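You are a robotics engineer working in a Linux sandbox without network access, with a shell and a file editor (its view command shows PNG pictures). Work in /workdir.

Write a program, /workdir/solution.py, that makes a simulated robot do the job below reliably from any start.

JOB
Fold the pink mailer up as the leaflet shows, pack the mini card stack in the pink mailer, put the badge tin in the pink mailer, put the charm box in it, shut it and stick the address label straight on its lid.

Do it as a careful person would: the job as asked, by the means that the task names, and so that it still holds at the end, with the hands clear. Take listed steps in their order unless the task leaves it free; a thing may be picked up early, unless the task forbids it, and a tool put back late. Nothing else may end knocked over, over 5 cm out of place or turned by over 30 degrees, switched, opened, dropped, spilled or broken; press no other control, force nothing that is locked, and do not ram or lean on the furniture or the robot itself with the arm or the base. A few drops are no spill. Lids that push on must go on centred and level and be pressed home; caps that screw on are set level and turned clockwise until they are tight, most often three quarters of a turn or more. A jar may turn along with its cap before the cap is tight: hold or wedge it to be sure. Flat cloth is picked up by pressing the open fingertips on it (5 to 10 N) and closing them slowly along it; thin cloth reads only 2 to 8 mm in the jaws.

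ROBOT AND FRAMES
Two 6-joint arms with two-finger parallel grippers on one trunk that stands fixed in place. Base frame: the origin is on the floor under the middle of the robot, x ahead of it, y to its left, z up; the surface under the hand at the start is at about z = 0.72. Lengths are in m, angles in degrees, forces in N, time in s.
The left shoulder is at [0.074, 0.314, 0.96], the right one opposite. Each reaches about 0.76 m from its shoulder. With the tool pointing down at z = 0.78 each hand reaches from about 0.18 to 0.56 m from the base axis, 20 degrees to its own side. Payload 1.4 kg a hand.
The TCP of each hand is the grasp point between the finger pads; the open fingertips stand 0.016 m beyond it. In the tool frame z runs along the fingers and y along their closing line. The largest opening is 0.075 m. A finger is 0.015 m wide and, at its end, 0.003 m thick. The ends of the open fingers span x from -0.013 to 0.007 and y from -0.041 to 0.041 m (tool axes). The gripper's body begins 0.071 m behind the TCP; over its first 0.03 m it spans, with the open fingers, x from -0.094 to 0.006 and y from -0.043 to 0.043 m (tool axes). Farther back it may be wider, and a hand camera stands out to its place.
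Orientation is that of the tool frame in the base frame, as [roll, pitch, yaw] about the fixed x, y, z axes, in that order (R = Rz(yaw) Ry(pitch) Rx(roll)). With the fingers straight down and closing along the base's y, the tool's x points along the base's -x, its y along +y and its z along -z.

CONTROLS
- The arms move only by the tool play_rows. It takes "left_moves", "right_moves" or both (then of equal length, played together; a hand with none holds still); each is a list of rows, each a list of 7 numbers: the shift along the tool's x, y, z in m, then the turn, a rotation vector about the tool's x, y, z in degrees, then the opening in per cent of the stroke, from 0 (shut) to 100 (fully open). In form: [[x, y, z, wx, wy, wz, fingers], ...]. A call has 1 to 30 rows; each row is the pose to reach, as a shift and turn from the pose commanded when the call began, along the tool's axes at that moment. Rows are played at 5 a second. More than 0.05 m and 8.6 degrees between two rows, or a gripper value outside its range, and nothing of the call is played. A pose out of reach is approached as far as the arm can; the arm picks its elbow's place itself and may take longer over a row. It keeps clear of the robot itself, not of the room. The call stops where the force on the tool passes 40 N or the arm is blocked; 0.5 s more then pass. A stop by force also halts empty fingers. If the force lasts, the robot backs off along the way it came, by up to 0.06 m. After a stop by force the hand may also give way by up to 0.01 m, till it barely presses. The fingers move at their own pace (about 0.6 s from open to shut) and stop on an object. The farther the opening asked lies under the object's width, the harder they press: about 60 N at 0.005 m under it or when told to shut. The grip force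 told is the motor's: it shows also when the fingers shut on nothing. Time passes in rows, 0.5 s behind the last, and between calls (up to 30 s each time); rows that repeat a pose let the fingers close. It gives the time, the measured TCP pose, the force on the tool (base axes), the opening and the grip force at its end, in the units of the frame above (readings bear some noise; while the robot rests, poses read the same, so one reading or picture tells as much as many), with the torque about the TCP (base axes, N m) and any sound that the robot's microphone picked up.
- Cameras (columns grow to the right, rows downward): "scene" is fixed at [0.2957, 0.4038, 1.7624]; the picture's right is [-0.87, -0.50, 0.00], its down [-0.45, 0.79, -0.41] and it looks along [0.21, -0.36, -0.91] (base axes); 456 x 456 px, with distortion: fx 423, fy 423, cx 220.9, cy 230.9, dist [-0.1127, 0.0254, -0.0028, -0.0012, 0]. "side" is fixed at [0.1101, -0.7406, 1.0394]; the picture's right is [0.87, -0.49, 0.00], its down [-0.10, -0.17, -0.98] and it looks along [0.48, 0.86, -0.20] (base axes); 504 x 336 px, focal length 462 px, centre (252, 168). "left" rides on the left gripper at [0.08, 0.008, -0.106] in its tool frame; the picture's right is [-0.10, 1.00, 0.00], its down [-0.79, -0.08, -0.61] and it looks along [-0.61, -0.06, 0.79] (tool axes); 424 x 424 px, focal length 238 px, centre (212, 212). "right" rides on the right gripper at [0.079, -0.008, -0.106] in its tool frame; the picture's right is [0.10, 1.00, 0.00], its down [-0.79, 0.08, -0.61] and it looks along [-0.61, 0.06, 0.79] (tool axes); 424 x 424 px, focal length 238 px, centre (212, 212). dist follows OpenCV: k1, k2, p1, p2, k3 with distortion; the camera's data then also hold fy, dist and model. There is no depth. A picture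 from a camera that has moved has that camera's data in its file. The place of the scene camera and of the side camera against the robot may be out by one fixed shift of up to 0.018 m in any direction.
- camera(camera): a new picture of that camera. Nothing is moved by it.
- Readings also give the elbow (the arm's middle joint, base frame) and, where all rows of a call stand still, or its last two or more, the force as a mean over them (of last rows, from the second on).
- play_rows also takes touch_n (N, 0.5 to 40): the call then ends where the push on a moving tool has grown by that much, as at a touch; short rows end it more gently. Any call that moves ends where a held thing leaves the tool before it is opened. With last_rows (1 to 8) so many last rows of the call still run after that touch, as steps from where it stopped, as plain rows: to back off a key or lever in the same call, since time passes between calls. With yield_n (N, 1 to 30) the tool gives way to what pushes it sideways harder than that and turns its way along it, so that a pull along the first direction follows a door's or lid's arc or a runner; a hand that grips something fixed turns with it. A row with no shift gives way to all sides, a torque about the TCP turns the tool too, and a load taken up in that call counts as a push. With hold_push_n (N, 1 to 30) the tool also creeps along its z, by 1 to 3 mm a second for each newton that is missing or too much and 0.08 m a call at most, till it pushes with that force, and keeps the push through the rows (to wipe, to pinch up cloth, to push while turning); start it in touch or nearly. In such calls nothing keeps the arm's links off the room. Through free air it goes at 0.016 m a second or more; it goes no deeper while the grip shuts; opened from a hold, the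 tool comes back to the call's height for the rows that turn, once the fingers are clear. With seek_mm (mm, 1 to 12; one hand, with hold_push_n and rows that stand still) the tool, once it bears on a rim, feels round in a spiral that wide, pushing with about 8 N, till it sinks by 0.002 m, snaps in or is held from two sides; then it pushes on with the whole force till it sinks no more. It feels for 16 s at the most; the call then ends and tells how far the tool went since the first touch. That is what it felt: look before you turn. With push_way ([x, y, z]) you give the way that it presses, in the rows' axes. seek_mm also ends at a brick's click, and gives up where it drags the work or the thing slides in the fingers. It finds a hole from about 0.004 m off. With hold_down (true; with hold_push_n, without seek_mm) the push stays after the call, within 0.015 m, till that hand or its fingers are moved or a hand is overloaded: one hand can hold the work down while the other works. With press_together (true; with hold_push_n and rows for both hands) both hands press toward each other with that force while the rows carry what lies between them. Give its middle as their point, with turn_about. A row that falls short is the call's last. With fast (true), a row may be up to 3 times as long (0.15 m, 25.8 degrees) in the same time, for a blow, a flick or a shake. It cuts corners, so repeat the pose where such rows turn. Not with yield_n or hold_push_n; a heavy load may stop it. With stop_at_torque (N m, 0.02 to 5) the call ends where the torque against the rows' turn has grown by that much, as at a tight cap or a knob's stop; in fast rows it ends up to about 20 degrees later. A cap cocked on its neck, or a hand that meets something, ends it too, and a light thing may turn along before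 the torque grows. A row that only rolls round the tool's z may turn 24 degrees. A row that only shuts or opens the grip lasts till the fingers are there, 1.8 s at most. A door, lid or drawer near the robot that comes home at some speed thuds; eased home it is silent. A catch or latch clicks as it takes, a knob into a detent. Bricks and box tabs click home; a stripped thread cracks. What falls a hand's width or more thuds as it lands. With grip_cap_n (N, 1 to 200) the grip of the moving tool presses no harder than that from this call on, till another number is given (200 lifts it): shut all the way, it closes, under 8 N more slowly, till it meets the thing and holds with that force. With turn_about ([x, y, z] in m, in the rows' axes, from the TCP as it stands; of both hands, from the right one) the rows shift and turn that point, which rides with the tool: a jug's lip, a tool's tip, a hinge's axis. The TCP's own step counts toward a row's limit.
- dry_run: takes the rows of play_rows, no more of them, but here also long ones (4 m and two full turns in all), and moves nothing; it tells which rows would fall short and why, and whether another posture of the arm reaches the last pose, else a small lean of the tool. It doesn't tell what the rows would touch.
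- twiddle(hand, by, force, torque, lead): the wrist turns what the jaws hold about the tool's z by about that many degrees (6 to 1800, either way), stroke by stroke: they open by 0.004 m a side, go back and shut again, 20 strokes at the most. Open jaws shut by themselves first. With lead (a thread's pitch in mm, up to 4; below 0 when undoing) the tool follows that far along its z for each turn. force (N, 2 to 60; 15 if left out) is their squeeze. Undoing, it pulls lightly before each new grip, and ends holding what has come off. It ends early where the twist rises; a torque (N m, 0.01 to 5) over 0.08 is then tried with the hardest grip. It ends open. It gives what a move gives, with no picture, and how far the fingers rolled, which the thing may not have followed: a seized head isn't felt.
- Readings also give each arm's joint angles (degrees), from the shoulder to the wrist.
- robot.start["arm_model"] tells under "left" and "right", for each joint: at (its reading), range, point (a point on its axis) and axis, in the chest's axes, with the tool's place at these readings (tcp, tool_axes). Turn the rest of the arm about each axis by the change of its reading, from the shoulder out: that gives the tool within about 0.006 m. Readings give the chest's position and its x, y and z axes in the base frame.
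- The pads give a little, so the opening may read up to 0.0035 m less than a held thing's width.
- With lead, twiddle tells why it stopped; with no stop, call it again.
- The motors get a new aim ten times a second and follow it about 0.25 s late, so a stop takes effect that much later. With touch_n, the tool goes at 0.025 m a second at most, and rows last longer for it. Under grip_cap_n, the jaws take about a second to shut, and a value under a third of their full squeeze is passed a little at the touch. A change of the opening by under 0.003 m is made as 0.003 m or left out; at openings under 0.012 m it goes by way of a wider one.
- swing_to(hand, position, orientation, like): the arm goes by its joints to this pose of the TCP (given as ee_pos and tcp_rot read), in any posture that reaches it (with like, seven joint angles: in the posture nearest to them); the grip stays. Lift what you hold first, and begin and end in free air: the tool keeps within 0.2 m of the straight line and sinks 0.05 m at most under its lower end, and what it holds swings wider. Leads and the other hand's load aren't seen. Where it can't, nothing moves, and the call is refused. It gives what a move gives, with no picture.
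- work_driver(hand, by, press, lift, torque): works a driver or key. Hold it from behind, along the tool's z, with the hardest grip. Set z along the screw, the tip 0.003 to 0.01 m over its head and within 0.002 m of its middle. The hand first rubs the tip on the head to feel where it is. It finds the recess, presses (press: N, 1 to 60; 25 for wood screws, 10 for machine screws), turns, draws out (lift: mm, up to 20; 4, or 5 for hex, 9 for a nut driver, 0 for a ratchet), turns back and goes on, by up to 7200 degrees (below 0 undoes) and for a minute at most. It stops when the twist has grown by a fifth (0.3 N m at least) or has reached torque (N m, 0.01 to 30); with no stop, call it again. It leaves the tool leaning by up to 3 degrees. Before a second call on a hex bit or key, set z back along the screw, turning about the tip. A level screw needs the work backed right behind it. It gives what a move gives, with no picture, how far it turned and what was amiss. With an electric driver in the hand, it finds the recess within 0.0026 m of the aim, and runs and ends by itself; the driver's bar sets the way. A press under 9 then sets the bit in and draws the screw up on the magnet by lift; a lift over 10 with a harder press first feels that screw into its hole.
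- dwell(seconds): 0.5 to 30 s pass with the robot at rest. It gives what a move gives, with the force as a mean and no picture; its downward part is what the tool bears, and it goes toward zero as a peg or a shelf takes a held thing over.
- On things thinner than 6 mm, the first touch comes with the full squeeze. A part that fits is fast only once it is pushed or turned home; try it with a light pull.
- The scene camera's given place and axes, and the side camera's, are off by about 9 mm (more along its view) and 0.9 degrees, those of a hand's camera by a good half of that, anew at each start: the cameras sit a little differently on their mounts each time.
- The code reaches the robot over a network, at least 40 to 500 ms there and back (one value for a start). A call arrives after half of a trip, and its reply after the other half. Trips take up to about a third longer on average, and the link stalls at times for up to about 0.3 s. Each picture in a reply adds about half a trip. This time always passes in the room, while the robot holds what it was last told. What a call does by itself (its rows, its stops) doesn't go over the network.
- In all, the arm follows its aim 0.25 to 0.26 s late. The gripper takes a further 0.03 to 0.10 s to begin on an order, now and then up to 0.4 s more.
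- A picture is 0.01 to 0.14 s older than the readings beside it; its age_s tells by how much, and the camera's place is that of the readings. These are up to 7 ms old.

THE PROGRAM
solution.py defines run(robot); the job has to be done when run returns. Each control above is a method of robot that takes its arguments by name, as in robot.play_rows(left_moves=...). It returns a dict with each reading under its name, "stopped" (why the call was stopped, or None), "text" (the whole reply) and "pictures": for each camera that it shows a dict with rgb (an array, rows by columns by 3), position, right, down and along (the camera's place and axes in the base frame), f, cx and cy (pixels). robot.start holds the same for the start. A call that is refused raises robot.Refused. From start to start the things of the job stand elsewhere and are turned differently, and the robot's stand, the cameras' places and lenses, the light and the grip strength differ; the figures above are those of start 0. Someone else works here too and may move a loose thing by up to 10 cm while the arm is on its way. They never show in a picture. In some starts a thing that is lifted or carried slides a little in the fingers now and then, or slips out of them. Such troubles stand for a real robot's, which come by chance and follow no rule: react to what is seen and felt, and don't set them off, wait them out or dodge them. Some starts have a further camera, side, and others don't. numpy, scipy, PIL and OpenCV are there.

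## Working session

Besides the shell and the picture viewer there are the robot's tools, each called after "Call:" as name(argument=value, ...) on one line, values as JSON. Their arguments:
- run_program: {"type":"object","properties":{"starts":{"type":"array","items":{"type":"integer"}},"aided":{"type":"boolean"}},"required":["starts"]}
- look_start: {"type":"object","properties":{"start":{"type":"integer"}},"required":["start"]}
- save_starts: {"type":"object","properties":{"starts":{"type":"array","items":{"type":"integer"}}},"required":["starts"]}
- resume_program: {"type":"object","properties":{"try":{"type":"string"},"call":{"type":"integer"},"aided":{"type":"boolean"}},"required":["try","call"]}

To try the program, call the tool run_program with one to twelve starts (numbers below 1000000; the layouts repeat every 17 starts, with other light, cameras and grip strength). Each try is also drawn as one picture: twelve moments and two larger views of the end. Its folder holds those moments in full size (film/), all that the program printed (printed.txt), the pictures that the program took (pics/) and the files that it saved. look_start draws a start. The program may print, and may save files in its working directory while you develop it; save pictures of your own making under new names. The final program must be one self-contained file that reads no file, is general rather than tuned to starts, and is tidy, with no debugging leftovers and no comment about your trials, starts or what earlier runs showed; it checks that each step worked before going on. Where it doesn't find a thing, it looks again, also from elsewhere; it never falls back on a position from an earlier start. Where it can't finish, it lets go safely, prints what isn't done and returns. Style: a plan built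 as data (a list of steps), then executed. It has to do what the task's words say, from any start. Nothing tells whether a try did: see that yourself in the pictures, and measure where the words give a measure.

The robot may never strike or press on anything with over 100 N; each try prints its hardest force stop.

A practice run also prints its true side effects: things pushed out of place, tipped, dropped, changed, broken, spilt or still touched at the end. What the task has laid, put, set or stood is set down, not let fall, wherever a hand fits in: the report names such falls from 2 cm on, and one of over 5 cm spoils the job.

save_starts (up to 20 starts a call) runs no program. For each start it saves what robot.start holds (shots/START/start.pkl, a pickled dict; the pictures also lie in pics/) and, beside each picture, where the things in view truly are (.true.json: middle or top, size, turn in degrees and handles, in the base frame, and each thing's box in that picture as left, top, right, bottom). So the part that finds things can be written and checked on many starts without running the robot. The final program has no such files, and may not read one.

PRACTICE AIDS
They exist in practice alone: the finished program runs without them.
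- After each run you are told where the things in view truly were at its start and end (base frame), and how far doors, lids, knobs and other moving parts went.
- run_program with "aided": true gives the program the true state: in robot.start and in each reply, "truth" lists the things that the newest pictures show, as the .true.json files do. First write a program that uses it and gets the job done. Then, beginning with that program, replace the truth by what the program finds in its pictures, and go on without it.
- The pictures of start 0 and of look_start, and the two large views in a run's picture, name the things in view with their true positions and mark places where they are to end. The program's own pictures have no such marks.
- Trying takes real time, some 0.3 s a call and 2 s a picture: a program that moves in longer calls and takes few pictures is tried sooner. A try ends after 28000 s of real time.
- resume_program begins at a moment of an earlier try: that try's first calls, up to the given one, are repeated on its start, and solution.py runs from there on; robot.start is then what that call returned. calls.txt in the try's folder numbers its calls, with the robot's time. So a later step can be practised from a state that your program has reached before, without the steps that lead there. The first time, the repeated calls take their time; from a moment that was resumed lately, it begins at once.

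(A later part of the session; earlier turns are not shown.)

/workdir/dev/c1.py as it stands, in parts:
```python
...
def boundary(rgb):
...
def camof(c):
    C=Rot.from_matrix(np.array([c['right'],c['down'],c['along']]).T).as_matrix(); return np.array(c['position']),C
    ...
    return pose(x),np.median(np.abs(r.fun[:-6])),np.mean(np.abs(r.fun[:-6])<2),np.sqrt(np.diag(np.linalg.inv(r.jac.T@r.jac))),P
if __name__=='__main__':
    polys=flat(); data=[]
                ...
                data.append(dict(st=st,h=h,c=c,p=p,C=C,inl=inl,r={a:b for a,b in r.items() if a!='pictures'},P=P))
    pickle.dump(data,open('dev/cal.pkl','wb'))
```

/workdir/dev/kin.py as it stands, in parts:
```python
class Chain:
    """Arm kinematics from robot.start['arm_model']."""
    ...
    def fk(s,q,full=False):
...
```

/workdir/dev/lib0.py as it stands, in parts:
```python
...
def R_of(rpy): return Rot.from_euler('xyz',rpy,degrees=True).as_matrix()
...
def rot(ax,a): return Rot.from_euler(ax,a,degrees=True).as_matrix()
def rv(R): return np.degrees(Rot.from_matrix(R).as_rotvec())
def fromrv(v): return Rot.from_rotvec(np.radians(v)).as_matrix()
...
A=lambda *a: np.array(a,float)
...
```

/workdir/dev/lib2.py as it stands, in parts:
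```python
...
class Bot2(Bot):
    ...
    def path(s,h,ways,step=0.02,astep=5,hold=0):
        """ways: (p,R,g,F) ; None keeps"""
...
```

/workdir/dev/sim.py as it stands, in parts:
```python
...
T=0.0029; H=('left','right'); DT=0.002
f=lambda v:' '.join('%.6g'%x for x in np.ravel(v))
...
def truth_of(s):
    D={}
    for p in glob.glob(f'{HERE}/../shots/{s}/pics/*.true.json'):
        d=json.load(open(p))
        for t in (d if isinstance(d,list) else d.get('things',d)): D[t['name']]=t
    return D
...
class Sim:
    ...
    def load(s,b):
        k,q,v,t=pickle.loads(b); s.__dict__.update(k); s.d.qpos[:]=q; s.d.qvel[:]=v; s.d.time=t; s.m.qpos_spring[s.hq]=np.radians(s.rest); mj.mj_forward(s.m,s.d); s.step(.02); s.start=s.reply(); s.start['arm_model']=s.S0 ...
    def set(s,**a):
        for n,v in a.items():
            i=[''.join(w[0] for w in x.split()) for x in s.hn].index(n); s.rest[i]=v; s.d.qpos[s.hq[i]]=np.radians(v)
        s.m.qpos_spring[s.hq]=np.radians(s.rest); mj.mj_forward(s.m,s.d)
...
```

View /workdir/v/a.png

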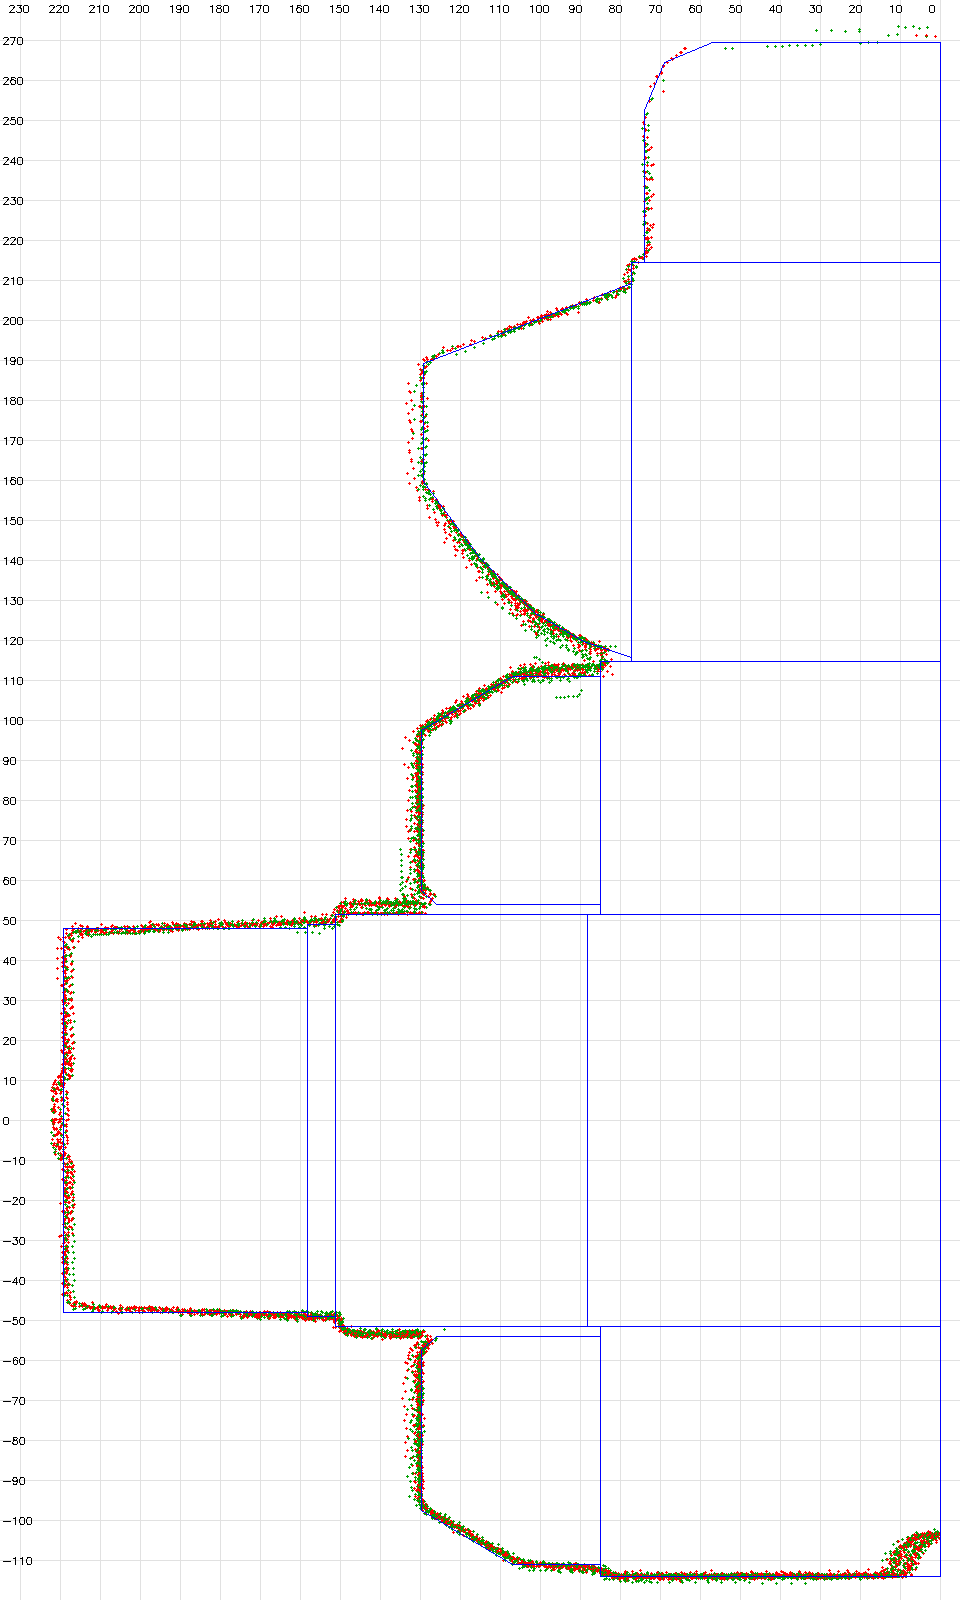

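```bash
cd /workdir; python3 - <<'E'
import sys; sys.path.insert(0,'dev')
from sim import *
acc={}
for s in range(17):
    TR=truth_of(s); m=TR['pink mailer']; o=np.array(m['centre']); Rz=rot('z',m['yaw']+90)
    for n,t in TR.items():
        if 'pivot' in t: acc.setdefault(n,[]).append(np.r_[(np.array(t['centre'])-o)@Rz,(np.array(t['pivot'])-o)@Rz]*1e3); last=t
for n,v in sorted(acc.items()): print(n,len(v),np.mean(v,0).round(1))
print(last); print(m)
for n in ('address label','label feeder','gift project board','mini card stack'):
    for s in range(17):
        TR=truth_of(s)
        if n in TR: print(s,TR[n]); break
print(set(n for s in range(17) for n in truth_of(s) if 'mailer' not in n))
E
```

```text
pink mailer back wall 14 [83.2 -0.1  0.  51.4 -0.   0. ]
pink mailer front wall 17 [-82.7   0.1   0.  -51.5   0.1   0. ]
pink mailer left back ear 8 [ 81.7 107.2   0.   84.   84.9   0. ]
pink mailer left front ear 11 [-81.6 107.4   0.  -83.7  85.1   0. ]
pink mailer left inner wall 6 [ -0.3 188.8   0.   -0.3 158.4   0. ]
pink mailer left lid wing 2 [163.4 101.3   0.  162.1  78.1   0. ]
pink mailer left outer wall 13 [ -0.  119.9   0.   -0.   88.4   0. ]
pink mailer left wall top 10 [ -0.1 155.    0.   -0.1 151.5   0. ]
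pink mailer lid 5 [164.7  -0.4   0.  114.8  -0.3   0. ]
pink mailer right back ear 12 [  81.4 -107.4    0.    83.7  -84.9    0. ]
pink mailer right front ear 15 [ -81.7 -107.4    0.   -83.8  -84.6    0. ]
pink mailer right inner wall 14 [  -0.1 -188.7    0.    -0.1 -158.1    0. ]
pink mailer right lid wing 5 [164.2 -99.9   0.  162.8 -76.8   0. ]
pink mailer right outer wall 15 [  -0.2 -119.9    0.    -0.1  -88.2    0. ]
pink mailer right wall top 15 [  -0.2 -154.7    0.    -0.1 -151.2    0. ]
pink mailer tuck flap 1 [241.6   0.7   0.  213.4   0.9   0. ]
{'name': 'pink mailer left back ear', 'centre': [0.345, -0.09, 0.721], 'handles': [[0.338, -0.074, 0.721]], 'moves': 'turns', 'axis': [0.98, 0.19, 0.0], 'pivot': [0.352, -0.111, 0.721], 'now': 0.0, 'shut_open': [90.0, 0.0]}
{'name': 'pink mailer', 'centre': [0.285, -0.21, 0.721], 'size': [0.176, 0.103, 0.003], 'yaw': -79.0, 'tilt': 0, 'foot_top_z': [0.72, 0.723]}
0 {'name': 'address label', 'centre': [0.491, -0.324, 0.795], 'size': [0.054, 0.078, 0.0], 'yaw': -122.0, 'tilt': 0, 'foot_top_z': [0.795, 0.796]}
14 {'name': 'label feeder', 'centre': [0.56, -0.313, 0.757], 'size': [0.12, 0.118, 0.075], 'yaw': -88.0, 'tilt': 0, 'foot_top_z': [0.72, 0.795], 'box': [0, 225, 53, 286]}
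3 {'name': 'gift project board', 'centre': [0.356, 0.19, 0.723], 'size': [0.18, 0.28, 0.006], 'yaw': -103.0, 'tilt': 0, 'foot_top_z': [0.72, 0.726], 'box': [212, 0, 424, 218]}
0 {'name': 'mini card stack', 'centre': [0.682, 0.254, 0.734], 'size': [0.085, 0.054, 0.016], 'yaw': -122.0, 'tilt': 0, 'foot_top_z': [0.726, 0.742]}
{'badge tin', 'charm box', 'mini card stack', 'address label', 'gift project board', 'label feeder'}
```

```bash
cd /workdir; cat > dev/c4.py <<'E'
from c1 import *
from scipy.sparse import lil_matrix
NM='ow iw0 iw1 iend tab tabw eL e0 e1 ec eb w1 w2 w3 w4 wL wv0 wv1 wv2 tw tL bias'.split()
S0=A(53,49.5,46.5,218,3,9.5,45.5,2.5,60.5,23,46,4.5,11.5,25,1,53,45,74.5,94.5,73,55,0)
def shape(s):
    ow,iw0,iw1,iend,tab,tabw,eL,e0,e1,ec,eb,w1,w2,w3,w4,wL,wv0,wv1,wv2,tw,tL,_=s
    box=lambda x0,x1,w:[(x0,-w),(x1,-w),(x1,w),(x0,w)]
    P=[box(-51.5,51.5,88.25),box(-114,-51.5,84.9),box(51.5,114.8,84.9),box(114.8,214.6,77.3),[(214.6+u,v) for u,v in[(0,-tw),(tL-17,-tw),(tL-5,5-tw),(tL,17-tw),(tL,tw-17),(tL-5,tw-5),(tL-17,tw),(0,tw)]]]
    for g in(1,-1):
        P+=[[(x,g*y) for x,y in q] for q in([(-ow,88.25),(ow,88.25),(ow,151.25),(-ow,151.25)],[(-iw0,151.25),(iw0,151.25),(iw1,iend),(-iw1,iend)],[(-tabw,iend-9),(tabw,iend-9),(tabw,iend+tab),(-tabw,iend+tab)],
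          [(114.8+v,77.3+u) for u,v in[(0,w4),(12,w1),(24,w2),(38,w3),(wL,wv0),(wL,wv1),(0,wv2)]])]
        for f in(1,-1): P.append([(f*(51.5+v),g*(84.9+u)) for u,v in[(0,e0),(eL-4,e0),(eL,e0+4),(eL,eb),(ec,e1),(0,e1)]])
    return P
n=[len(q) for q in shape(S0)]*2; st=np.r_[0,np.cumsum(n)]; NX=np.concatenate([np.roll(np.arange(a,b),-1) for a,b in zip(st,st[1:])])
def verts(s):
    v=np.vstack(shape(s))/1e3; return np.vstack([np.c_[v,np.full(len(v),z)] for z in(0,.003)])@rot('z',-8).T+A(.379,.035,.72)
def proj(V,p,C,c,k):
    v=(V-p)@C; xy=v[:,:2]/np.maximum(v[:,2:],.02); r=(xy**2).sum(1,keepdims=True)
    return xy*(1+k[1]*.01*np.minimum(r,2))*c['f']*(1+k[0]*.01)+(c['cx']-.5+k[2],c['cy']-.5+k[3])
def assoc(P,U):
    e=U[NX]-U; w=P[:,None]-U[None]; t=np.clip((w*e).sum(2)/(e*e).sum(1),0,1); d=np.linalg.norm(w-t[...,None]*e,axis=2)
    sg=np.repeat(np.sign(np.add.reduceat(U[:,0]*e[:,1]-U[:,1]*e[:,0],st[:-1])),n); c=(e[:,1]*w[...,0]-e[:,0]*w[...,1])*sg
    ins=np.maximum.reduceat(c,st[:-1],axis=1)<0; dm=np.minimum.reduceat(d,st[:-1],axis=1); sd=np.where(ins,-dm,dm); j=sd.argmin(1)
    own=np.repeat(np.arange(len(n)),n); i=np.where(own[None]==j[:,None],d,1e9).argmin(1); return i,sg[i],sd.min(1)
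def resid(P,U,i,sg):
    e=U[NX[i]]-U[i]; w=P-U[i]; return (e[:,1]*w[:,0]-e[:,0]*w[:,1])*sg/np.linalg.norm(e,axis=1)
if __name__=='__main__':
    data=[d for d in pickle.load(open('dev/cal.pkl','rb'))]; s=S0.copy(); K={(a,h):np.zeros(4) for a in(6,23,40) for h in H}; keys=list(K)
    for d in data:
        d['P']=boundary(d['c']['rgb'])[0]
        if d['inl']<.7: d['p'],d['C']=camof(d['c'])
    for it in range(22):
        sc=[8,8,5,5,3,3,2,2][it] if it<8 else 1; ng=len(s)+24; Hs=np.zeros((ng,ng)); gs=np.zeros(ng); V=verts(s); dV=[verts(s+.01*e) for e in np.eye(len(s))]; keep=[]; allr=[]
        for d in data:
            p,C,c,P=d['p'],d['C'],d['c'],d['P']; k=K[d['st'],d['h']]; U=proj(V,p,C,c,k); i,sg,sd=assoc(P,U); r=resid(P,U,i,sg); f=lambda U:(resid(P,U,i,sg)-r)/.01
            Jl=np.array([f(proj(V,p+1e-5*e,C,c,k)) for e in np.eye(3)]+[f(proj(V,p,fromrv(.01*e)@C,c,k)) for e in np.eye(3)]).T
            Jg=np.zeros((len(P),ng)); Jg[:,:len(s)]=np.array([f(proj(v,p,C,c,k)) for v in dV]).T; Jg[:,len(s)-1]=-1; o=len(s)+4*keys.index((d['st'],d['h'])); Jg[:,o:o+4]=np.array([f(proj(V,p,C,c,k+.01*e)) for e in np.eye(4)]).T
            r=r-s[-1]; w=1/(1+(sd/sc)**2)**2/10; p0,C0=camof(c); pr=A(*[1/25**2]*3,*[1/5**2]*3); x=np.r_[(p-p0)*1e3,rv(C@C0.T)]
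            Hl=Jl.T@(Jl*w[:,None]); d['H']=Hl.copy(); Hl+=np.diag(pr); B=Jl.T@(Jg*w[:,None]); gl=Jl.T@(w*r)+pr*x; Hi=np.linalg.inv(Hl)
            Hs+=Jg.T@(Jg*w[:,None])-B.T@Hi@B; gs+=Jg.T@(w*r)-B.T@Hi@gl; keep.append((Hi,B,gl)); d['inl']=np.mean(np.abs(sd)<1.5); allr.append(sd)
        pr=np.r_[np.full(len(s),.2),np.tile([.3,.1,1e3,1e3],6)]; x=np.r_[s-S0,np.concatenate([K[k] for k in keys])]
        dg=-np.linalg.solve(Hs+np.diag(pr),gs+pr*x)*(it>5); s+=dg[:len(s)]
        for j,k in enumerate(keys): K[k]+=dg[len(s)+4*j:][:4]
        for d,(Hi,B,gl) in zip(data,keep): dl=-Hi@(gl+B@dg); d['p']=d['p']+dl[:3]/1e3; d['C']=fromrv(dl[3:])@d['C']
    allr=np.concatenate(allr); print('med',np.median(np.abs(allr)),np.mean(np.abs(allr)<1.5)); print(dict(zip(NM,s.round(1).tolist()))); print({k:v.round(2)[:2] for k,v in K.items()}); print(np.sort([round(d['inl'],2) for d in data]))
    pickle.dump(data,open('dev/cal2.pkl','wb'))
E
time python3 dev/c4.py
```

```text
med 0.6040581196956433 0.9431258867422185
{'ow': 52.9, 'iw0': 48.9, 'iw1': 45.6, 'iend': 218.6, 'tab': 1.1, 'tabw': 8.9, 'eL': 47.1, 'e0': 3.7, 'e1': 59.7, 'ec': 21.2, 'eb': 44.8, 'w1': 5.4, 'w2': 11.2, 'w3': 23.6, 'w4': 0.8, 'wL': 53.4, 'wv0': 43.6, 'wv1': 73.3, 'wv2': 92.5, 'tw': 72.3, 'tL': 55.6, 'bias': 0.4}
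{(6, 'left'): array([-0.16, -0.38]), (6, 'right'): array([-0.05, -0.34]), (23, 'left'): array([-0.29, -0.18]), (23, 'right'): array([-0.2 , -0.24]), (40, 'left'): array([-0.16, -0.2 ]), (40, 'right'): array([-0.21, -0.33])}
[0.68 0.82 0.85 0.87 0.88 0.89 0.89 0.89 0.89 0.89 0.9  0.9  0.9  0.9  0.9  0.91 0.91 0.91 0.91 0.92 0.92 0.92 0.92 0.92 0.92 0.92 0.92 0.92 0.93 0.93 0.93 0.93 0.93 0.93 0.93 0.93 0.93 0.93 0.94
 0.94 0.94 0.94 0.94 0.94 0.94 0.94 0.94 0.94 0.95 0.95 0.95 0.95 0.95 0.95 0.95 0.95 0.95 0.95 0.95 0.95 0.95 0.95 0.95 0.95 0.95 0.96 0.96 0.96 0.96 0.96 0.96 0.96 0.96 0.96 0.97 0.97 0.97 0.97
 0.97 0.97 0.97 0.98 0.98 0.98 0.98 0.98 0.98 0.99 0.99 0.99 0.99 0.99 0.99 0.99 0.99 0.99 0.99 0.99 0.99 0.99 0.99 0.99 0.99 0.99 0.99 1.   1.   1.  ]
real	0m28.327s
user	0m52.199s
sys	0m2.753s
```

```bash
cd /workdir; cat > dev/c5.py <<'E'
from c1 import *
import json
data=pickle.load(open('dev/cal2.pkl','rb'))
S=pickle.load(open('shots/6/start.pkl','rb')); CH={h:Chain(S['arm_model'][h],np.array(S['chest position'])) for h in H}
def grav(ch,q):
    p,R,J,P=ch.fk(q,True); W=J[3:].T
    ms=[(1,(P[1]+P[2])/2,1.3),(2,(P[2]+P[3])/2,.9),(3,(P[3]+P[4])/2,.45),(4,p+R@A(-.044,0,-.17),.35),(5,p+R@A(-.035,0,-.09),.6)]
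    return np.array([sum(W[j]@np.cross(c-P[j],A(0,0,-9.81*m)) for i,c,m in ms if i>=j) for j in range(6)])
rows=[]
for d in data:
    h=d['h']; ch=CH[h]; q=np.array(d['r'][h+'_joint angles'])[[0,1,3,4,5,6]]; p0,C0=camof(d['c']); p,R,J,P=ch.fk(q,True)
    t0=np.array(d['r'][h+'_ee_pos']); R0=R_of(d['r'][h+'_tcp_rot']); d['fkerr']=np.r_[(t0-p)*1e3,rv(R0@R.T)]
    Jc=np.vstack([np.cross(J[3:].T,p0-P).T*1e3*np.pi/180,J[3:]]); y=np.r_[(d['p']-p0)*1e3,rv(d['C']@C0.T)]
    Jm=np.zeros((6,6)); Jm[:3,:3]=R0; Jm[3:,3:]=R0
    d.update(q=q,tau=grav(ch,q),Jc=Jc,Jm=Jm,y=y,L=np.linalg.cholesky(np.linalg.inv(np.linalg.inv(d['H']+1e-4*np.eye(6))+np.diag(A(.3,.3,.3,.1,.1,.1)**2))).T,Jt=np.block([[np.eye(3),-np.cross(np.eye(3),(t0-p0)*1e3*np.pi/180).T*-1*-1],[np.zeros((3,3)),np.eye(3)]]),d=(t0-p0)*1e3)
data=[d for d in data if d['inl']>.8]
def tipe(d,e): return e[:3]+np.cross(np.radians(e[3:]),d['d'])
def fitm(D,feats,pri,show=True):
    X=[np.hstack([d['Jc'],d['Jm']]+[f(d) for f in feats]) for d in D]; pr=np.r_[[2]*6,[3]*3,[.6]*3,pri]; w=np.ones(len(D))
    for _ in range(5):
        Am=np.vstack([k*d['L']@x for k,d,x in zip(w,D,X)]+[np.diag(1/pr)]); b=np.concatenate([k*d['L']@d['y'] for k,d in zip(w,D)]+[np.zeros(len(pr))]); x=np.linalg.lstsq(Am,b,rcond=None)[0]
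        E=[d['y']-m@x for d,m in zip(D,X)]; chi=np.array([np.sqrt(np.mean((d['L']@e)**2)) for d,e in zip(D,E)]); w=1/np.sqrt(1+(chi/3)**2)
    T=np.array([tipe(d,e) for d,e in zip(D,E)])
    if show: print(D[0]['st'],D[0]['h'][0],'chi %.1f'%np.median(chi),'tip',np.median(np.abs(T),0).round(1),x.round(2))
    return x,E
if __name__=='__main__':
    print('fk err',np.abs([d['fkerr'] for d in data]).max(0))
    G=[[d for d in data if d['st']==a and d['h']==h] for h in H for a in(6,23,40)]
    print('offsets only'); [fitm(D,[],[]) for D in G]
    print('flex'); [fitm(D,[lambda d:(d['Jc']*d['tau'])[:,1:5]],[.5,.5,2,2]) for D in G]
    print('flex+lash'); [fitm(D,[lambda d:(d['Jc']*d['tau'])[:,1:5],lambda d:(d['Jc']*np.tanh(d['tau']/.15))[:,1:5]],[.5,.5,2,2,1,1,1,1]) for D in G]
    for d in G[1]: print(d['q'].round(0),d['tau'].round(1)[1:],np.linalg.solve(d['Jc'],d['y']).round(1),tipe(d,d['y']).round(1))
E
python3 dev/c5.py
```

```text
fk err [0.8029 0.729  0.646  0.1025 0.172  0.1073]
offsets only
6 l chi 4.0 tip [2.6 4.  3.4] [-1.26  2.41 -3.74  5.18 -0.06  0.51 -1.78 -0.36 10.26 -0.17  0.64  0.11]
23 l chi 4.1 tip [2.7 4.1 3.5] [ -1.12   2.22  -3.33   4.87   0.     0.87   5.58 -11.23   8.29  -0.6    0.17   0.83]
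40 l chi 4.0 tip [2.3 3.9 3.6] [-1.14  2.37 -3.59  4.94 -0.02  0.7  -0.7  -0.11  9.17 -0.25 -0.41 -0.09]
6 r chi 2.0 tip [0.9 1.9 0.7] [-1.54  1.14 -0.81  1.1  -1.85 -2.55 -3.96  2.34  8.64 -0.19  0.7  -0.61]
23 r chi 1.7 tip [1.4 1.4 0.8] [-1.37  1.17 -0.84  1.15 -1.9  -2.96 -2.15 -2.26 -1.23  0.03 -0.15 -0.19]
40 r chi 1.7 tip [0.9 1.3 0.8] [-1.34  0.98 -0.56  1.02 -1.9  -3.25 -3.08 -4.77  4.59  0.29 -0.45  0.04]
flex
6 l chi 2.8 tip [1.3 3.1 2.7] [-1.26  2.48 -3.53  5.18  0.26  0.39 -0.49 -0.35 11.73 -0.3   0.46  0.07 -0.02 -0.13  2.22 -2.14]
23 l chi 2.5 tip [1.5 3.3 2.3] [ -1.18   2.05  -2.81   4.92   0.28   0.81   6.08 -11.33  10.53  -0.77   0.12   0.89  -0.02  -0.18   2.18  -1.87]
40 l chi 2.8 tip [1.3 3.1 2.5] [-1.19  2.47 -3.25  5.1   0.23  0.61  0.97 -0.28 10.97 -0.43 -0.62 -0.04 -0.01 -0.2   2.31 -1.79]
6 r chi 1.5 tip [0.9 1.6 0.4] [-1.52  1.15 -0.94  1.19 -1.88 -2.63 -3.68  2.37 10.19 -0.15  0.74 -0.54 -0.01 -0.04  1.17  0.07]
23 r chi 1.4 tip [1.2 1.1 0.7] [-1.36  1.04 -0.9   1.3  -1.93 -3.07 -1.86 -2.14  0.5   0.06 -0.11 -0.09 -0.   -0.04  0.98  0.48]
40 r chi 1.3 tip [0.8 1.4 0.6] [-1.33  0.8  -0.57  1.14 -1.92 -3.33 -2.88 -4.65  6.28  0.33 -0.39  0.12 -0.   -0.04  0.95  0.5 ]
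flex+lash
6 l chi 2.8 tip [1.3 2.8 3. ] [-1.24  2.   -2.79  5.2   0.12  0.41 -0.32  0.02 11.82 -0.24  0.57  0.06 -0.01 -0.17  2.   -5.37  0.5  -0.7   0.26  1.26]
23 l chi 2.8 tip [1.9 3.1 2.4] [ -1.14   1.71  -2.26   4.88   0.16   0.8    6.4  -11.04  10.1   -0.69   0.21   0.84  -0.02  -0.21   1.82  -4.94   0.43  -0.57   0.32   1.18]
40 l chi 3.0 tip [1.1 2.7 2.5] [-1.16  2.   -2.57  5.14  0.08  0.59  1.16  0.02 11.11 -0.36 -0.51 -0.09 -0.01 -0.24  2.1  -5.37  0.5  -0.64  0.26  1.37]
6 r chi 1.3 tip [0.7 1.4 0.5] [-1.51  0.77 -0.4   1.24 -1.92 -2.61 -3.64  2.35 10.59 -0.12  0.77 -0.53  0.   -0.15  0.71 -3.32  0.19 -0.1   0.33  0.95]
23 r chi 1.4 tip [1.2 0.9 0.5] [-1.34  0.73 -0.45  1.33 -1.96 -3.05 -1.79 -2.18  0.78  0.09 -0.09 -0.08  0.01 -0.14  0.61 -2.31  0.18 -0.11  0.28  0.77]
40 r chi 1.2 tip [0.9 1.1 0.6] [-1.31  0.54 -0.16  1.2  -1.96 -3.32 -2.8  -4.65  6.6   0.36 -0.38  0.13  0.01 -0.15  0.56 -2.64  0.14 -0.04  0.29  0.87]
[ 40.  15. 121.  14.  79. -79.] [6.6 4.5 0.7 0.  0. ] [-2.6  1.8  1.4  0.8 -0.7 -1.4] [ -0.5  22.  -21.5]
[ 34.  17. 124.  -4.  78. -49.] [6.8 4.6 0.9 0.  0. ] [-1.   2.7  0.6  0.5 -0.4 -0.1] [ -4.7  11.1 -25.7]
[ 48.  38.  90.  51.  89. -38.] [ 8.9  4.2  0.1 -0.  -0. ] [-1.1  0.1  2.3  1.   0.6 -0. ] [-6.2 19.9 -7.5]
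[ 36.  42.  78.  60.  89. -11.] [ 9.5  4.4  0.  -0.  -0. ] [0.1 1.1 0.5 1.9 0.5 0.9] [-10.2   7.8  -7.1]
[ 25.  12. 119.  42.  77.  15.] [ 5.9  4.3  0.2  0.1 -0. ] [ 1.   2.5 -1.5  2.6  0.7  1.7] [-7.7 -1.5 -5.8]
[34. 38. 96. 46. 90. 34.] [ 8.7  4.   0.1  0.  -0. ] [ 0.3  3.2 -3.3  3.7  0.5  1.3] [-3.1  0.7 -6.8]
[-2. 57. 77. 54. 46. 40.] [10.3  3.9 -0.1  0.3 -0. ] [ 1.3  3.1 -7.   6.   0.2  2.6] [ 8.5 -9.9  5.3]
[ -4.  43. 114.  40.  47.  42.] [ 7.6  2.5 -0.3  0.3 -0. ] [ 2.2  2.3 -5.3  4.6 -0.4  3.3] [ 11.7 -11.7   4.7]
[11. 67. 42. 72. 60. 44.] [11.6  4.6  0.   0.3 -0. ] [  1.1   6.6 -10.8   9.    0.6   2.2] [-6.1 -8.2 -7.2]
[36. 48. 75. 58. 90. 68.] [10.1  4.4  0.   0.1  0. ] [ 0.1  5.  -8.3  5.7  0.4  0.9] [ 8.6 -6.2 -2.7]
[  1.  -9. 149.  19.  68.  72.] [ 3.   4.2  0.5  0.2 -0. ] [ 2.5  6.3 -4.1  0.9  0.8  3.2] [10.  -9.7 -6.9]
[-11.  38. 118.  22.  46.  75.] [ 7.7  2.9  0.1  0.3 -0. ] [ 2.1  3.1 -6.4  5.5 -0.1  3.3] [15.8 -9.8  0.8]
[ 19.   5. 134.  34.  76.  77.] [ 4.7  4.   0.2  0.2 -0. ] [ 0.4  5.5 -4.3  2.4  0.3  1.5] [ 7.8 -4.2 -7.8]
[  9.  32. 130.   9.  46. 111.] [6.7 2.7 0.3 0.3 0. ] [ 0.3  4.1 -7.4  7.4  0.2  0.7] [16.5 -3.8 -5.6]
[ 24.  14. 118.  49.  90. 114.] [5.9 4.1 0.1 0.1 0. ] [-0.6  5.3 -4.1  1.8  0.7  0.1] [ 10.3   1.2 -11.9]
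[-18.  11. 100.  69.  90. -18.] [ 6.1  4.6  0.  -0.   0. ] [ 2.3  0.9  1.2  0.7 -0.3  3.2] [ -4.2 -16.7  -8.2]
[-18.  11. 100.  69.  90. -18.] [ 6.1  4.6  0.  -0.   0. ] [ 2.4  0.8  1.3  0.7 -0.2  3.3] [ -4.6 -16.9  -7.7]
```

```bash
cd /workdir; cat > dev/c6.py <<'E'
import c5; from c5 import *
src=open('dev/c5.py').read(); exec(src[src.index('def fitm'):src.index("if __name__")].replace('[[2]*6,[3]*3,[.6]*3,pri]'[1:-1],'[4]*6,[20]*3,[5]*3,pri'))
G=[[d for d in data if d['st']==a and d['h']==h] for h in H for a in(6,23,40)]
print('offsets only'); [fitm(D,[],[]) for D in G]
flex=lambda d:(d['Jc']*d['tau'])[:,1:5]; lash=lambda d:(d['Jc']*np.tanh(d['tau']/.15))[:,1:5]
print('flex'); [fitm(D,[flex],[.5,.5,2,2]) for D in G]
def base(d):
    p0=camof(d['c'])[0]-A(.379,.035,.72); return np.vstack([np.c_[np.eye(3),np.cross(np.eye(3),p0).T*1e3*np.pi/180],np.c_[np.zeros((3,3)),np.eye(3)]])
print('flex+base'); [fitm(D,[flex,base],[.5,.5,2,2,10,10,10,2,2,2]) for D in G]
ecc=lambda d:np.hstack([d['Jc']*np.sin(np.radians(d['q'])),d['Jc']*np.cos(np.radians(d['q']))])
print('flex+ecc'); [fitm(D,[flex,ecc],[.5,.5,2,2]+[2]*12) for D in G]
print('flex+gain'); [fitm(D,[flex,lambda d:d['Jc']*(d['q']-A(20,30,100,40,90,0))/100],[.5,.5,2,2]+[3]*6) for D in G]
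x,E=fitm(G[1],[flex],[.5,.5,2,2])
for d,e in zip(G[1],E): print(d['q'].round(0),tipe(d,e).round(1),e[3:].round(1),np.sqrt(np.diag(np.linalg.inv(d['H']))).round(1))
E
python3 dev/c6.py
```

```text
offsets only
6 l chi 3.9 tip [2.6 4.  3.3] [-1.3   2.36 -3.81  5.33 -0.06  3.19 -2.09  5.61 10.97 -0.16  0.62  2.84]
23 l chi 4.0 tip [2.8 4.2 3.1] [ -1.18   2.13  -3.32   4.96  -0.05  -1.48   6.03 -16.73   8.98  -0.69   0.11  -1.47]
40 l chi 3.9 tip [2.4 3.7 3.5] [-1.18  2.34 -3.68  5.1  -0.04 -0.36 -0.37 -2.26  9.94 -0.26 -0.48 -1.09]
6 r chi 2.0 tip [0.8 2.  0.7] [-1.54  1.12 -0.8   1.12 -1.85  2.8  -4.68 -9.2   8.8  -0.19  0.7  -5.97]
23 r chi 1.7 tip [1.3 1.4 0.8] [ -1.36   1.18  -0.87   1.17  -1.9    1.22  -2.71 -11.28  -1.2    0.03  -0.15  -4.37]
40 r chi 1.7 tip [0.9 1.4 0.7] [ -1.33   0.97  -0.56   1.04  -1.9    0.24  -3.55 -12.34   4.75   0.28  -0.46  -3.45]
flex
6 l chi 2.7 tip [1.2 2.9 2.8] [-1.35  2.13 -3.41  5.37  0.16  1.83 -0.74  2.81 12.98 -0.36  0.47  1.59  0.01 -0.17  2.45 -1.77]
23 l chi 2.6 tip [1.5 3.7 2.3] [ -1.31   1.64  -2.58   5.08   0.13  -0.71   6.33 -14.89  11.86  -0.89   0.11  -0.52   0.    -0.24   2.44  -1.43]
40 l chi 2.8 tip [1.3 3.1 2.5] [-1.28  2.15 -3.15  5.31  0.12 -0.4   1.19 -2.43 12.25 -0.49 -0.65 -0.96  0.01 -0.24  2.53 -1.48]
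6 r chi 1.5 tip [0.8 1.6 0.5] [-1.53  1.02 -0.91  1.21 -1.88  0.96 -4.21 -5.37 10.56 -0.15  0.76 -4.14 -0.01 -0.04  1.23  0.23]
23 r chi 1.4 tip [1.2 1.1 0.7] [-1.36  1.06 -0.94  1.31 -1.93 -1.54 -2.08 -5.45  0.51  0.06 -0.11 -1.61 -0.   -0.04  0.97  0.48]
40 r chi 1.2 tip [0.8 1.4 0.6] [-1.32  0.75 -0.57  1.16 -1.93 -1.92 -3.09 -7.75  6.52  0.32 -0.39 -1.29  0.   -0.04  0.97  0.56]
flex+base
6 l chi 0.8 tip [0.7 1.  0.5] [-1.18  0.55  0.29  2.98 -0.22  1.11  0.24 -0.57  5.17 -0.05  0.31 -0.61  0.02  0.09  0.5   0.89 15.44 -5.28  1.33 -0.21 -0.96 -1.38]
23 l chi 0.7 tip [0.5 0.8 0.7] [ -1.13  -0.03   0.76   3.21  -0.32   0.86   6.25 -12.19   4.75  -0.47   0.16  -0.4    0.03  -0.02   0.76   1.69  14.96  -5.06   0.31  -0.07  -0.97  -1.36]
40 l chi 1.0 tip [0.6 1.1 0.7] [-1.1   0.32  0.59  3.08 -0.19 -0.89  2.04 -5.29  4.06 -0.19 -0.81 -2.93  0.03  0.02  0.6   1.01 15.83 -5.75  0.2  -0.28 -0.97 -1.37]
6 r chi 0.8 tip [0.7 0.6 0.3] [-1.42  0.33 -0.19  0.86 -2.   -1.67 -4.09  0.36  7.56 -0.14  0.75 -0.97  0.02  0.19  0.76  1.49  7.25  4.63  1.61  0.13 -0.83  0.31]
23 r chi 0.9 tip [0.8 0.7 0.4] [-1.29  0.27 -0.29  1.06 -2.03 -1.29 -2.28 -6.46 -2.18  0.02 -0.16 -1.53  0.03  0.16  0.65  1.53  6.19  4.38  0.34  0.04 -0.76  0.15]
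40 r chi 0.7 tip [0.8 0.5 0.3] [-1.26  0.46 -0.12  0.91 -2.03 -1.87 -3.28 -8.28  4.31  0.26 -0.43 -0.99  0.02  0.14  0.71  1.74  5.93  4.07  2.34  0.11 -0.9   0.17]
flex+ecc
6 l chi 2.6 tip [1.4 2.6 1.5] [ 0.59  0.39 -1.66  2.99 -0.19  0.99 -0.61  1.21  9.23 -0.11  0.41  0.89  0.39 -0.25  1.43  1.53 -1.84 -2.53 -2.16  1.25  0.18  0.55 -1.34  0.98  0.29  2.65 -0.91  0.19]
23 l chi 2.4 tip [1.1 2.7 1.3] [ -1.49   1.73  -0.4    1.83  -2.    -0.25   6.26 -13.73   6.54  -0.6   -0.14  -0.08   0.2   -0.28   1.85   1.65  -1.38  -1.98  -2.31   1.58   1.93   0.57   0.98   0.43   1.08   2.85  -0.41   0.01]
40 l chi 2.4 tip [1.5 2.6 1.2] [ 0.94 -0.13 -1.1   2.75 -0.32  1.13  0.88  0.81  8.34 -0.31 -0.69  0.65  0.37 -0.36  1.78  1.82 -1.99 -2.17 -2.24  1.41  0.24  0.55 -1.6   1.63  0.42  2.57 -0.87  0.17]
6 r chi 1.0 tip [0.9 1.2 0.7] [-0.26 -2.96 -0.8  -0.03 -1.27 -1.78 -3.69  0.48  9.29 -0.13  0.63 -1.22  0.21  0.05  1.54 -0.21 -1.13  0.75 -1.04  1.41 -0.62  0.11 -0.71  2.69 -0.68  0.72  0.29 -0.02]
23 r chi 1.2 tip [0.8 0.9 0.8] [-0.07 -3.13 -0.51  0.47 -1.35 -2.41 -1.94 -3.37  0.64  0.1  -0.16 -0.54  0.26 -0.07  1.79 -0.72 -0.93  0.49 -0.81  1.47 -0.61  0.09 -0.93  2.23 -0.9   0.12  0.68 -0.11]
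40 r chi 1.1 tip [0.6 0.9 0.7] [-0.12 -2.93 -0.39  0.12 -1.43 -2.42 -2.93 -6.76  5.8   0.34 -0.49 -0.67  0.14  0.04  1.38  0.11 -1.01  1.31 -1.06  1.3  -0.49  0.05 -0.73  2.57 -0.65  0.54  0.3  -0.02]
flex+gain
6 l chi 2.7 tip [1.7 2.4 2. ] [-1.19  3.11 -5.62  5.55 -0.05  0.52 -0.54  0.45  8.74 -0.12  0.28  0.31 -0.03  0.33 -0.46  1.78 -2.57 -0.51  0.08 -3.09  1.99  0.61]
23 l chi 2.4 tip [1.  2.6 1.6] [ -1.08   3.79  -4.76   4.93  -0.01  -0.47   6.17 -13.49   7.05  -0.58  -0.13  -0.28  -0.17   0.32  -0.35   1.41  -2.56   0.45  -0.69  -3.17   1.89   0.5 ]
40 l chi 2.6 tip [1.7 2.7 1.6] [-1.12  3.18 -4.96  5.31 -0.11  0.68  0.97  0.15  7.76 -0.32 -0.85  0.12 -0.03  0.17  0.18  2.14 -2.7  -0.64 -0.11 -2.41  2.11  0.63]
6 r chi 1.2 tip [0.7 1.1 0.8] [-1.23 -1.4  -0.47  1.17 -1.83 -1.68 -3.4   0.39  8.44 -0.1   0.53 -1.34  0.37 -0.25  2.02 -0.58 -1.09 -3.3   1.18  1.93 -0.7   0.15]
23 r chi 1.2 tip [0.9 1.  0.8] [-1.15 -1.67 -0.29  1.31 -1.89 -2.07 -1.63 -4.23 -0.47  0.1  -0.26 -0.96  0.38 -0.3   2.15 -0.55 -0.7  -2.89  1.51  2.46 -0.99  0.11]
40 r chi 1.1 tip [0.7 0.7 0.9] [-1.07 -1.51  0.12  1.12 -1.88 -2.06 -2.69 -7.46  4.9   0.37 -0.57 -1.05  0.34 -0.31  1.88 -0.03 -0.91 -2.99  1.    1.86 -0.6   0.09]
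23 l chi 2.6 tip [1.5 3.7 2.3] [ -1.31   1.64  -2.58   5.08   0.13  -0.71   6.33 -14.89  11.86  -0.89   0.11  -0.52   0.    -0.24   2.44  -1.43]
[ 40.  15. 121.  14.  79. -79.] [ 1.3  5.8 -0.1] [-0.4  0.1 -0.4] [4.6 2.6 2.8 0.6 0.5 0.6]
[ 34.  17. 124.  -4.  78. -49.] [-1.3  2.7  0.6] [-1.1 -0.2 -1.2] [6.5 2.4 1.8 0.4 0.5 0.9]
[ 48.  38.  90.  51.  89. -38.] [ 2.8  4.7 -0.1] [ 0.1  0.6 -0.1] [2.6 3.  3.8 0.8 0.4 0.3]
[ 36.  42.  78.  60.  89. -11.] [ 1.9  0.4 -0.6] [-0.3  0.6 -0.3] [1.  1.2 0.7 0.2 0.2 0.1]
[ 25.  12. 119.  42.  77.  15.] [ 0.3  4.8 -3.4] [-0.3  0.2 -0.4] [0.9 1.7 1.3 0.2 0.2 0.2]
[34. 38. 96. 46. 90. 34.] [1.2 3.8 1. ] [-0.4 -0.1 -0.1] [0.6 1.1 0.8 0.2 0.2 0.1]
[-2. 57. 77. 54. 46. 40.] [ 2.7 -0.7  1.2] [ 0.2  0.7 -0.1] [1.3 0.9 0.8 0.2 0.3 0.1]
[ -4.  43. 114.  40.  47.  42.] [ 1.5 -0.1  1.8] [ 0.1  0.7 -0.4] [1.1 0.9 1.1 0.2 0.3 0.1]
[11. 67. 42. 72. 60. 44.] [-3.6 -1.5 -7.3] [ 0.8  2.1 -0. ] [1.6 2.4 1.6 0.5 0.4 0.1]
[36. 48. 75. 58. 90. 68.] [ 5.8 -3.7  6.1] [-0.9 -1.5 -0.4] [0.8 1.4 0.7 0.2 0.2 0.1]
[  1.  -9. 149.  19.  68.  72.] [-0.2 -1.  -6.5] [-0.5 -0.8 -0.2] [1.7 1.8 2.6 0.3 0.5 0.2]
[-11.  38. 118.  22.  46.  75.] [ 0.4 -4.7  1.8] [ 0.   0.2 -0.2] [1.3 1.7 0.9 0.4 0.3 0.1]
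[ 19.   5. 134.  34.  76.  77.] [-0.2  4.7 -4.4] [-0.1 -0.7  0.1] [3.3 3.9 6.2 1.  1.  0.3]
[  9.  32. 130.   9.  46. 111.] [-1.1  1.4  2.3] [ 0.7 -0.3 -0.2] [1.  1.2 0.6 0.2 0.2 0.1]
[ 24.  14. 118.  49.  90. 114.] [-2.7  0.  -4.2] [ 0.5 -1.5 -0.4] [6.  2.7 2.6 0.6 1.1 0.5]
[-18.  11. 100.  69.  90. -18.] [ 9.1 -9.7 -5.8] [-1.2 -0.6 -0.2] [3.6 4.  3.9 0.6 0.6 0.3]
[-18.  11. 100.  69.  90. -18.] [ 8.7 -9.9 -5.3] [-1.1 -0.6 -0.2] [3.6 4.  3.9 0.6 0.6 0.3]
```

```bash
cd /workdir; cat > dev/c7.py <<'E'
from c1 import *
data=pickle.load(open('dev/cal2.pkl','rb')); ims=[]
for h in H:
    for st in (6,23,40):
        D=[d for d in data if d['st']==st and d['h']==h and d['r'][h+'_grip_width']>.07]
        g=np.percentile([d['c']['rgb'].max(2) for d in D],75,axis=0).astype('uint8')
        ims.append(cv2.resize(g[160:360,110:350],None,fx=2.4,fy=2.4,interpolation=cv2.INTER_NEAREST))
cv2.imwrite('v/a.png',np.vstack([np.hstack(ims[:3]),np.hstack(ims[3:])]))
E
python3 dev/c7.py
```

```text
(no output)
```

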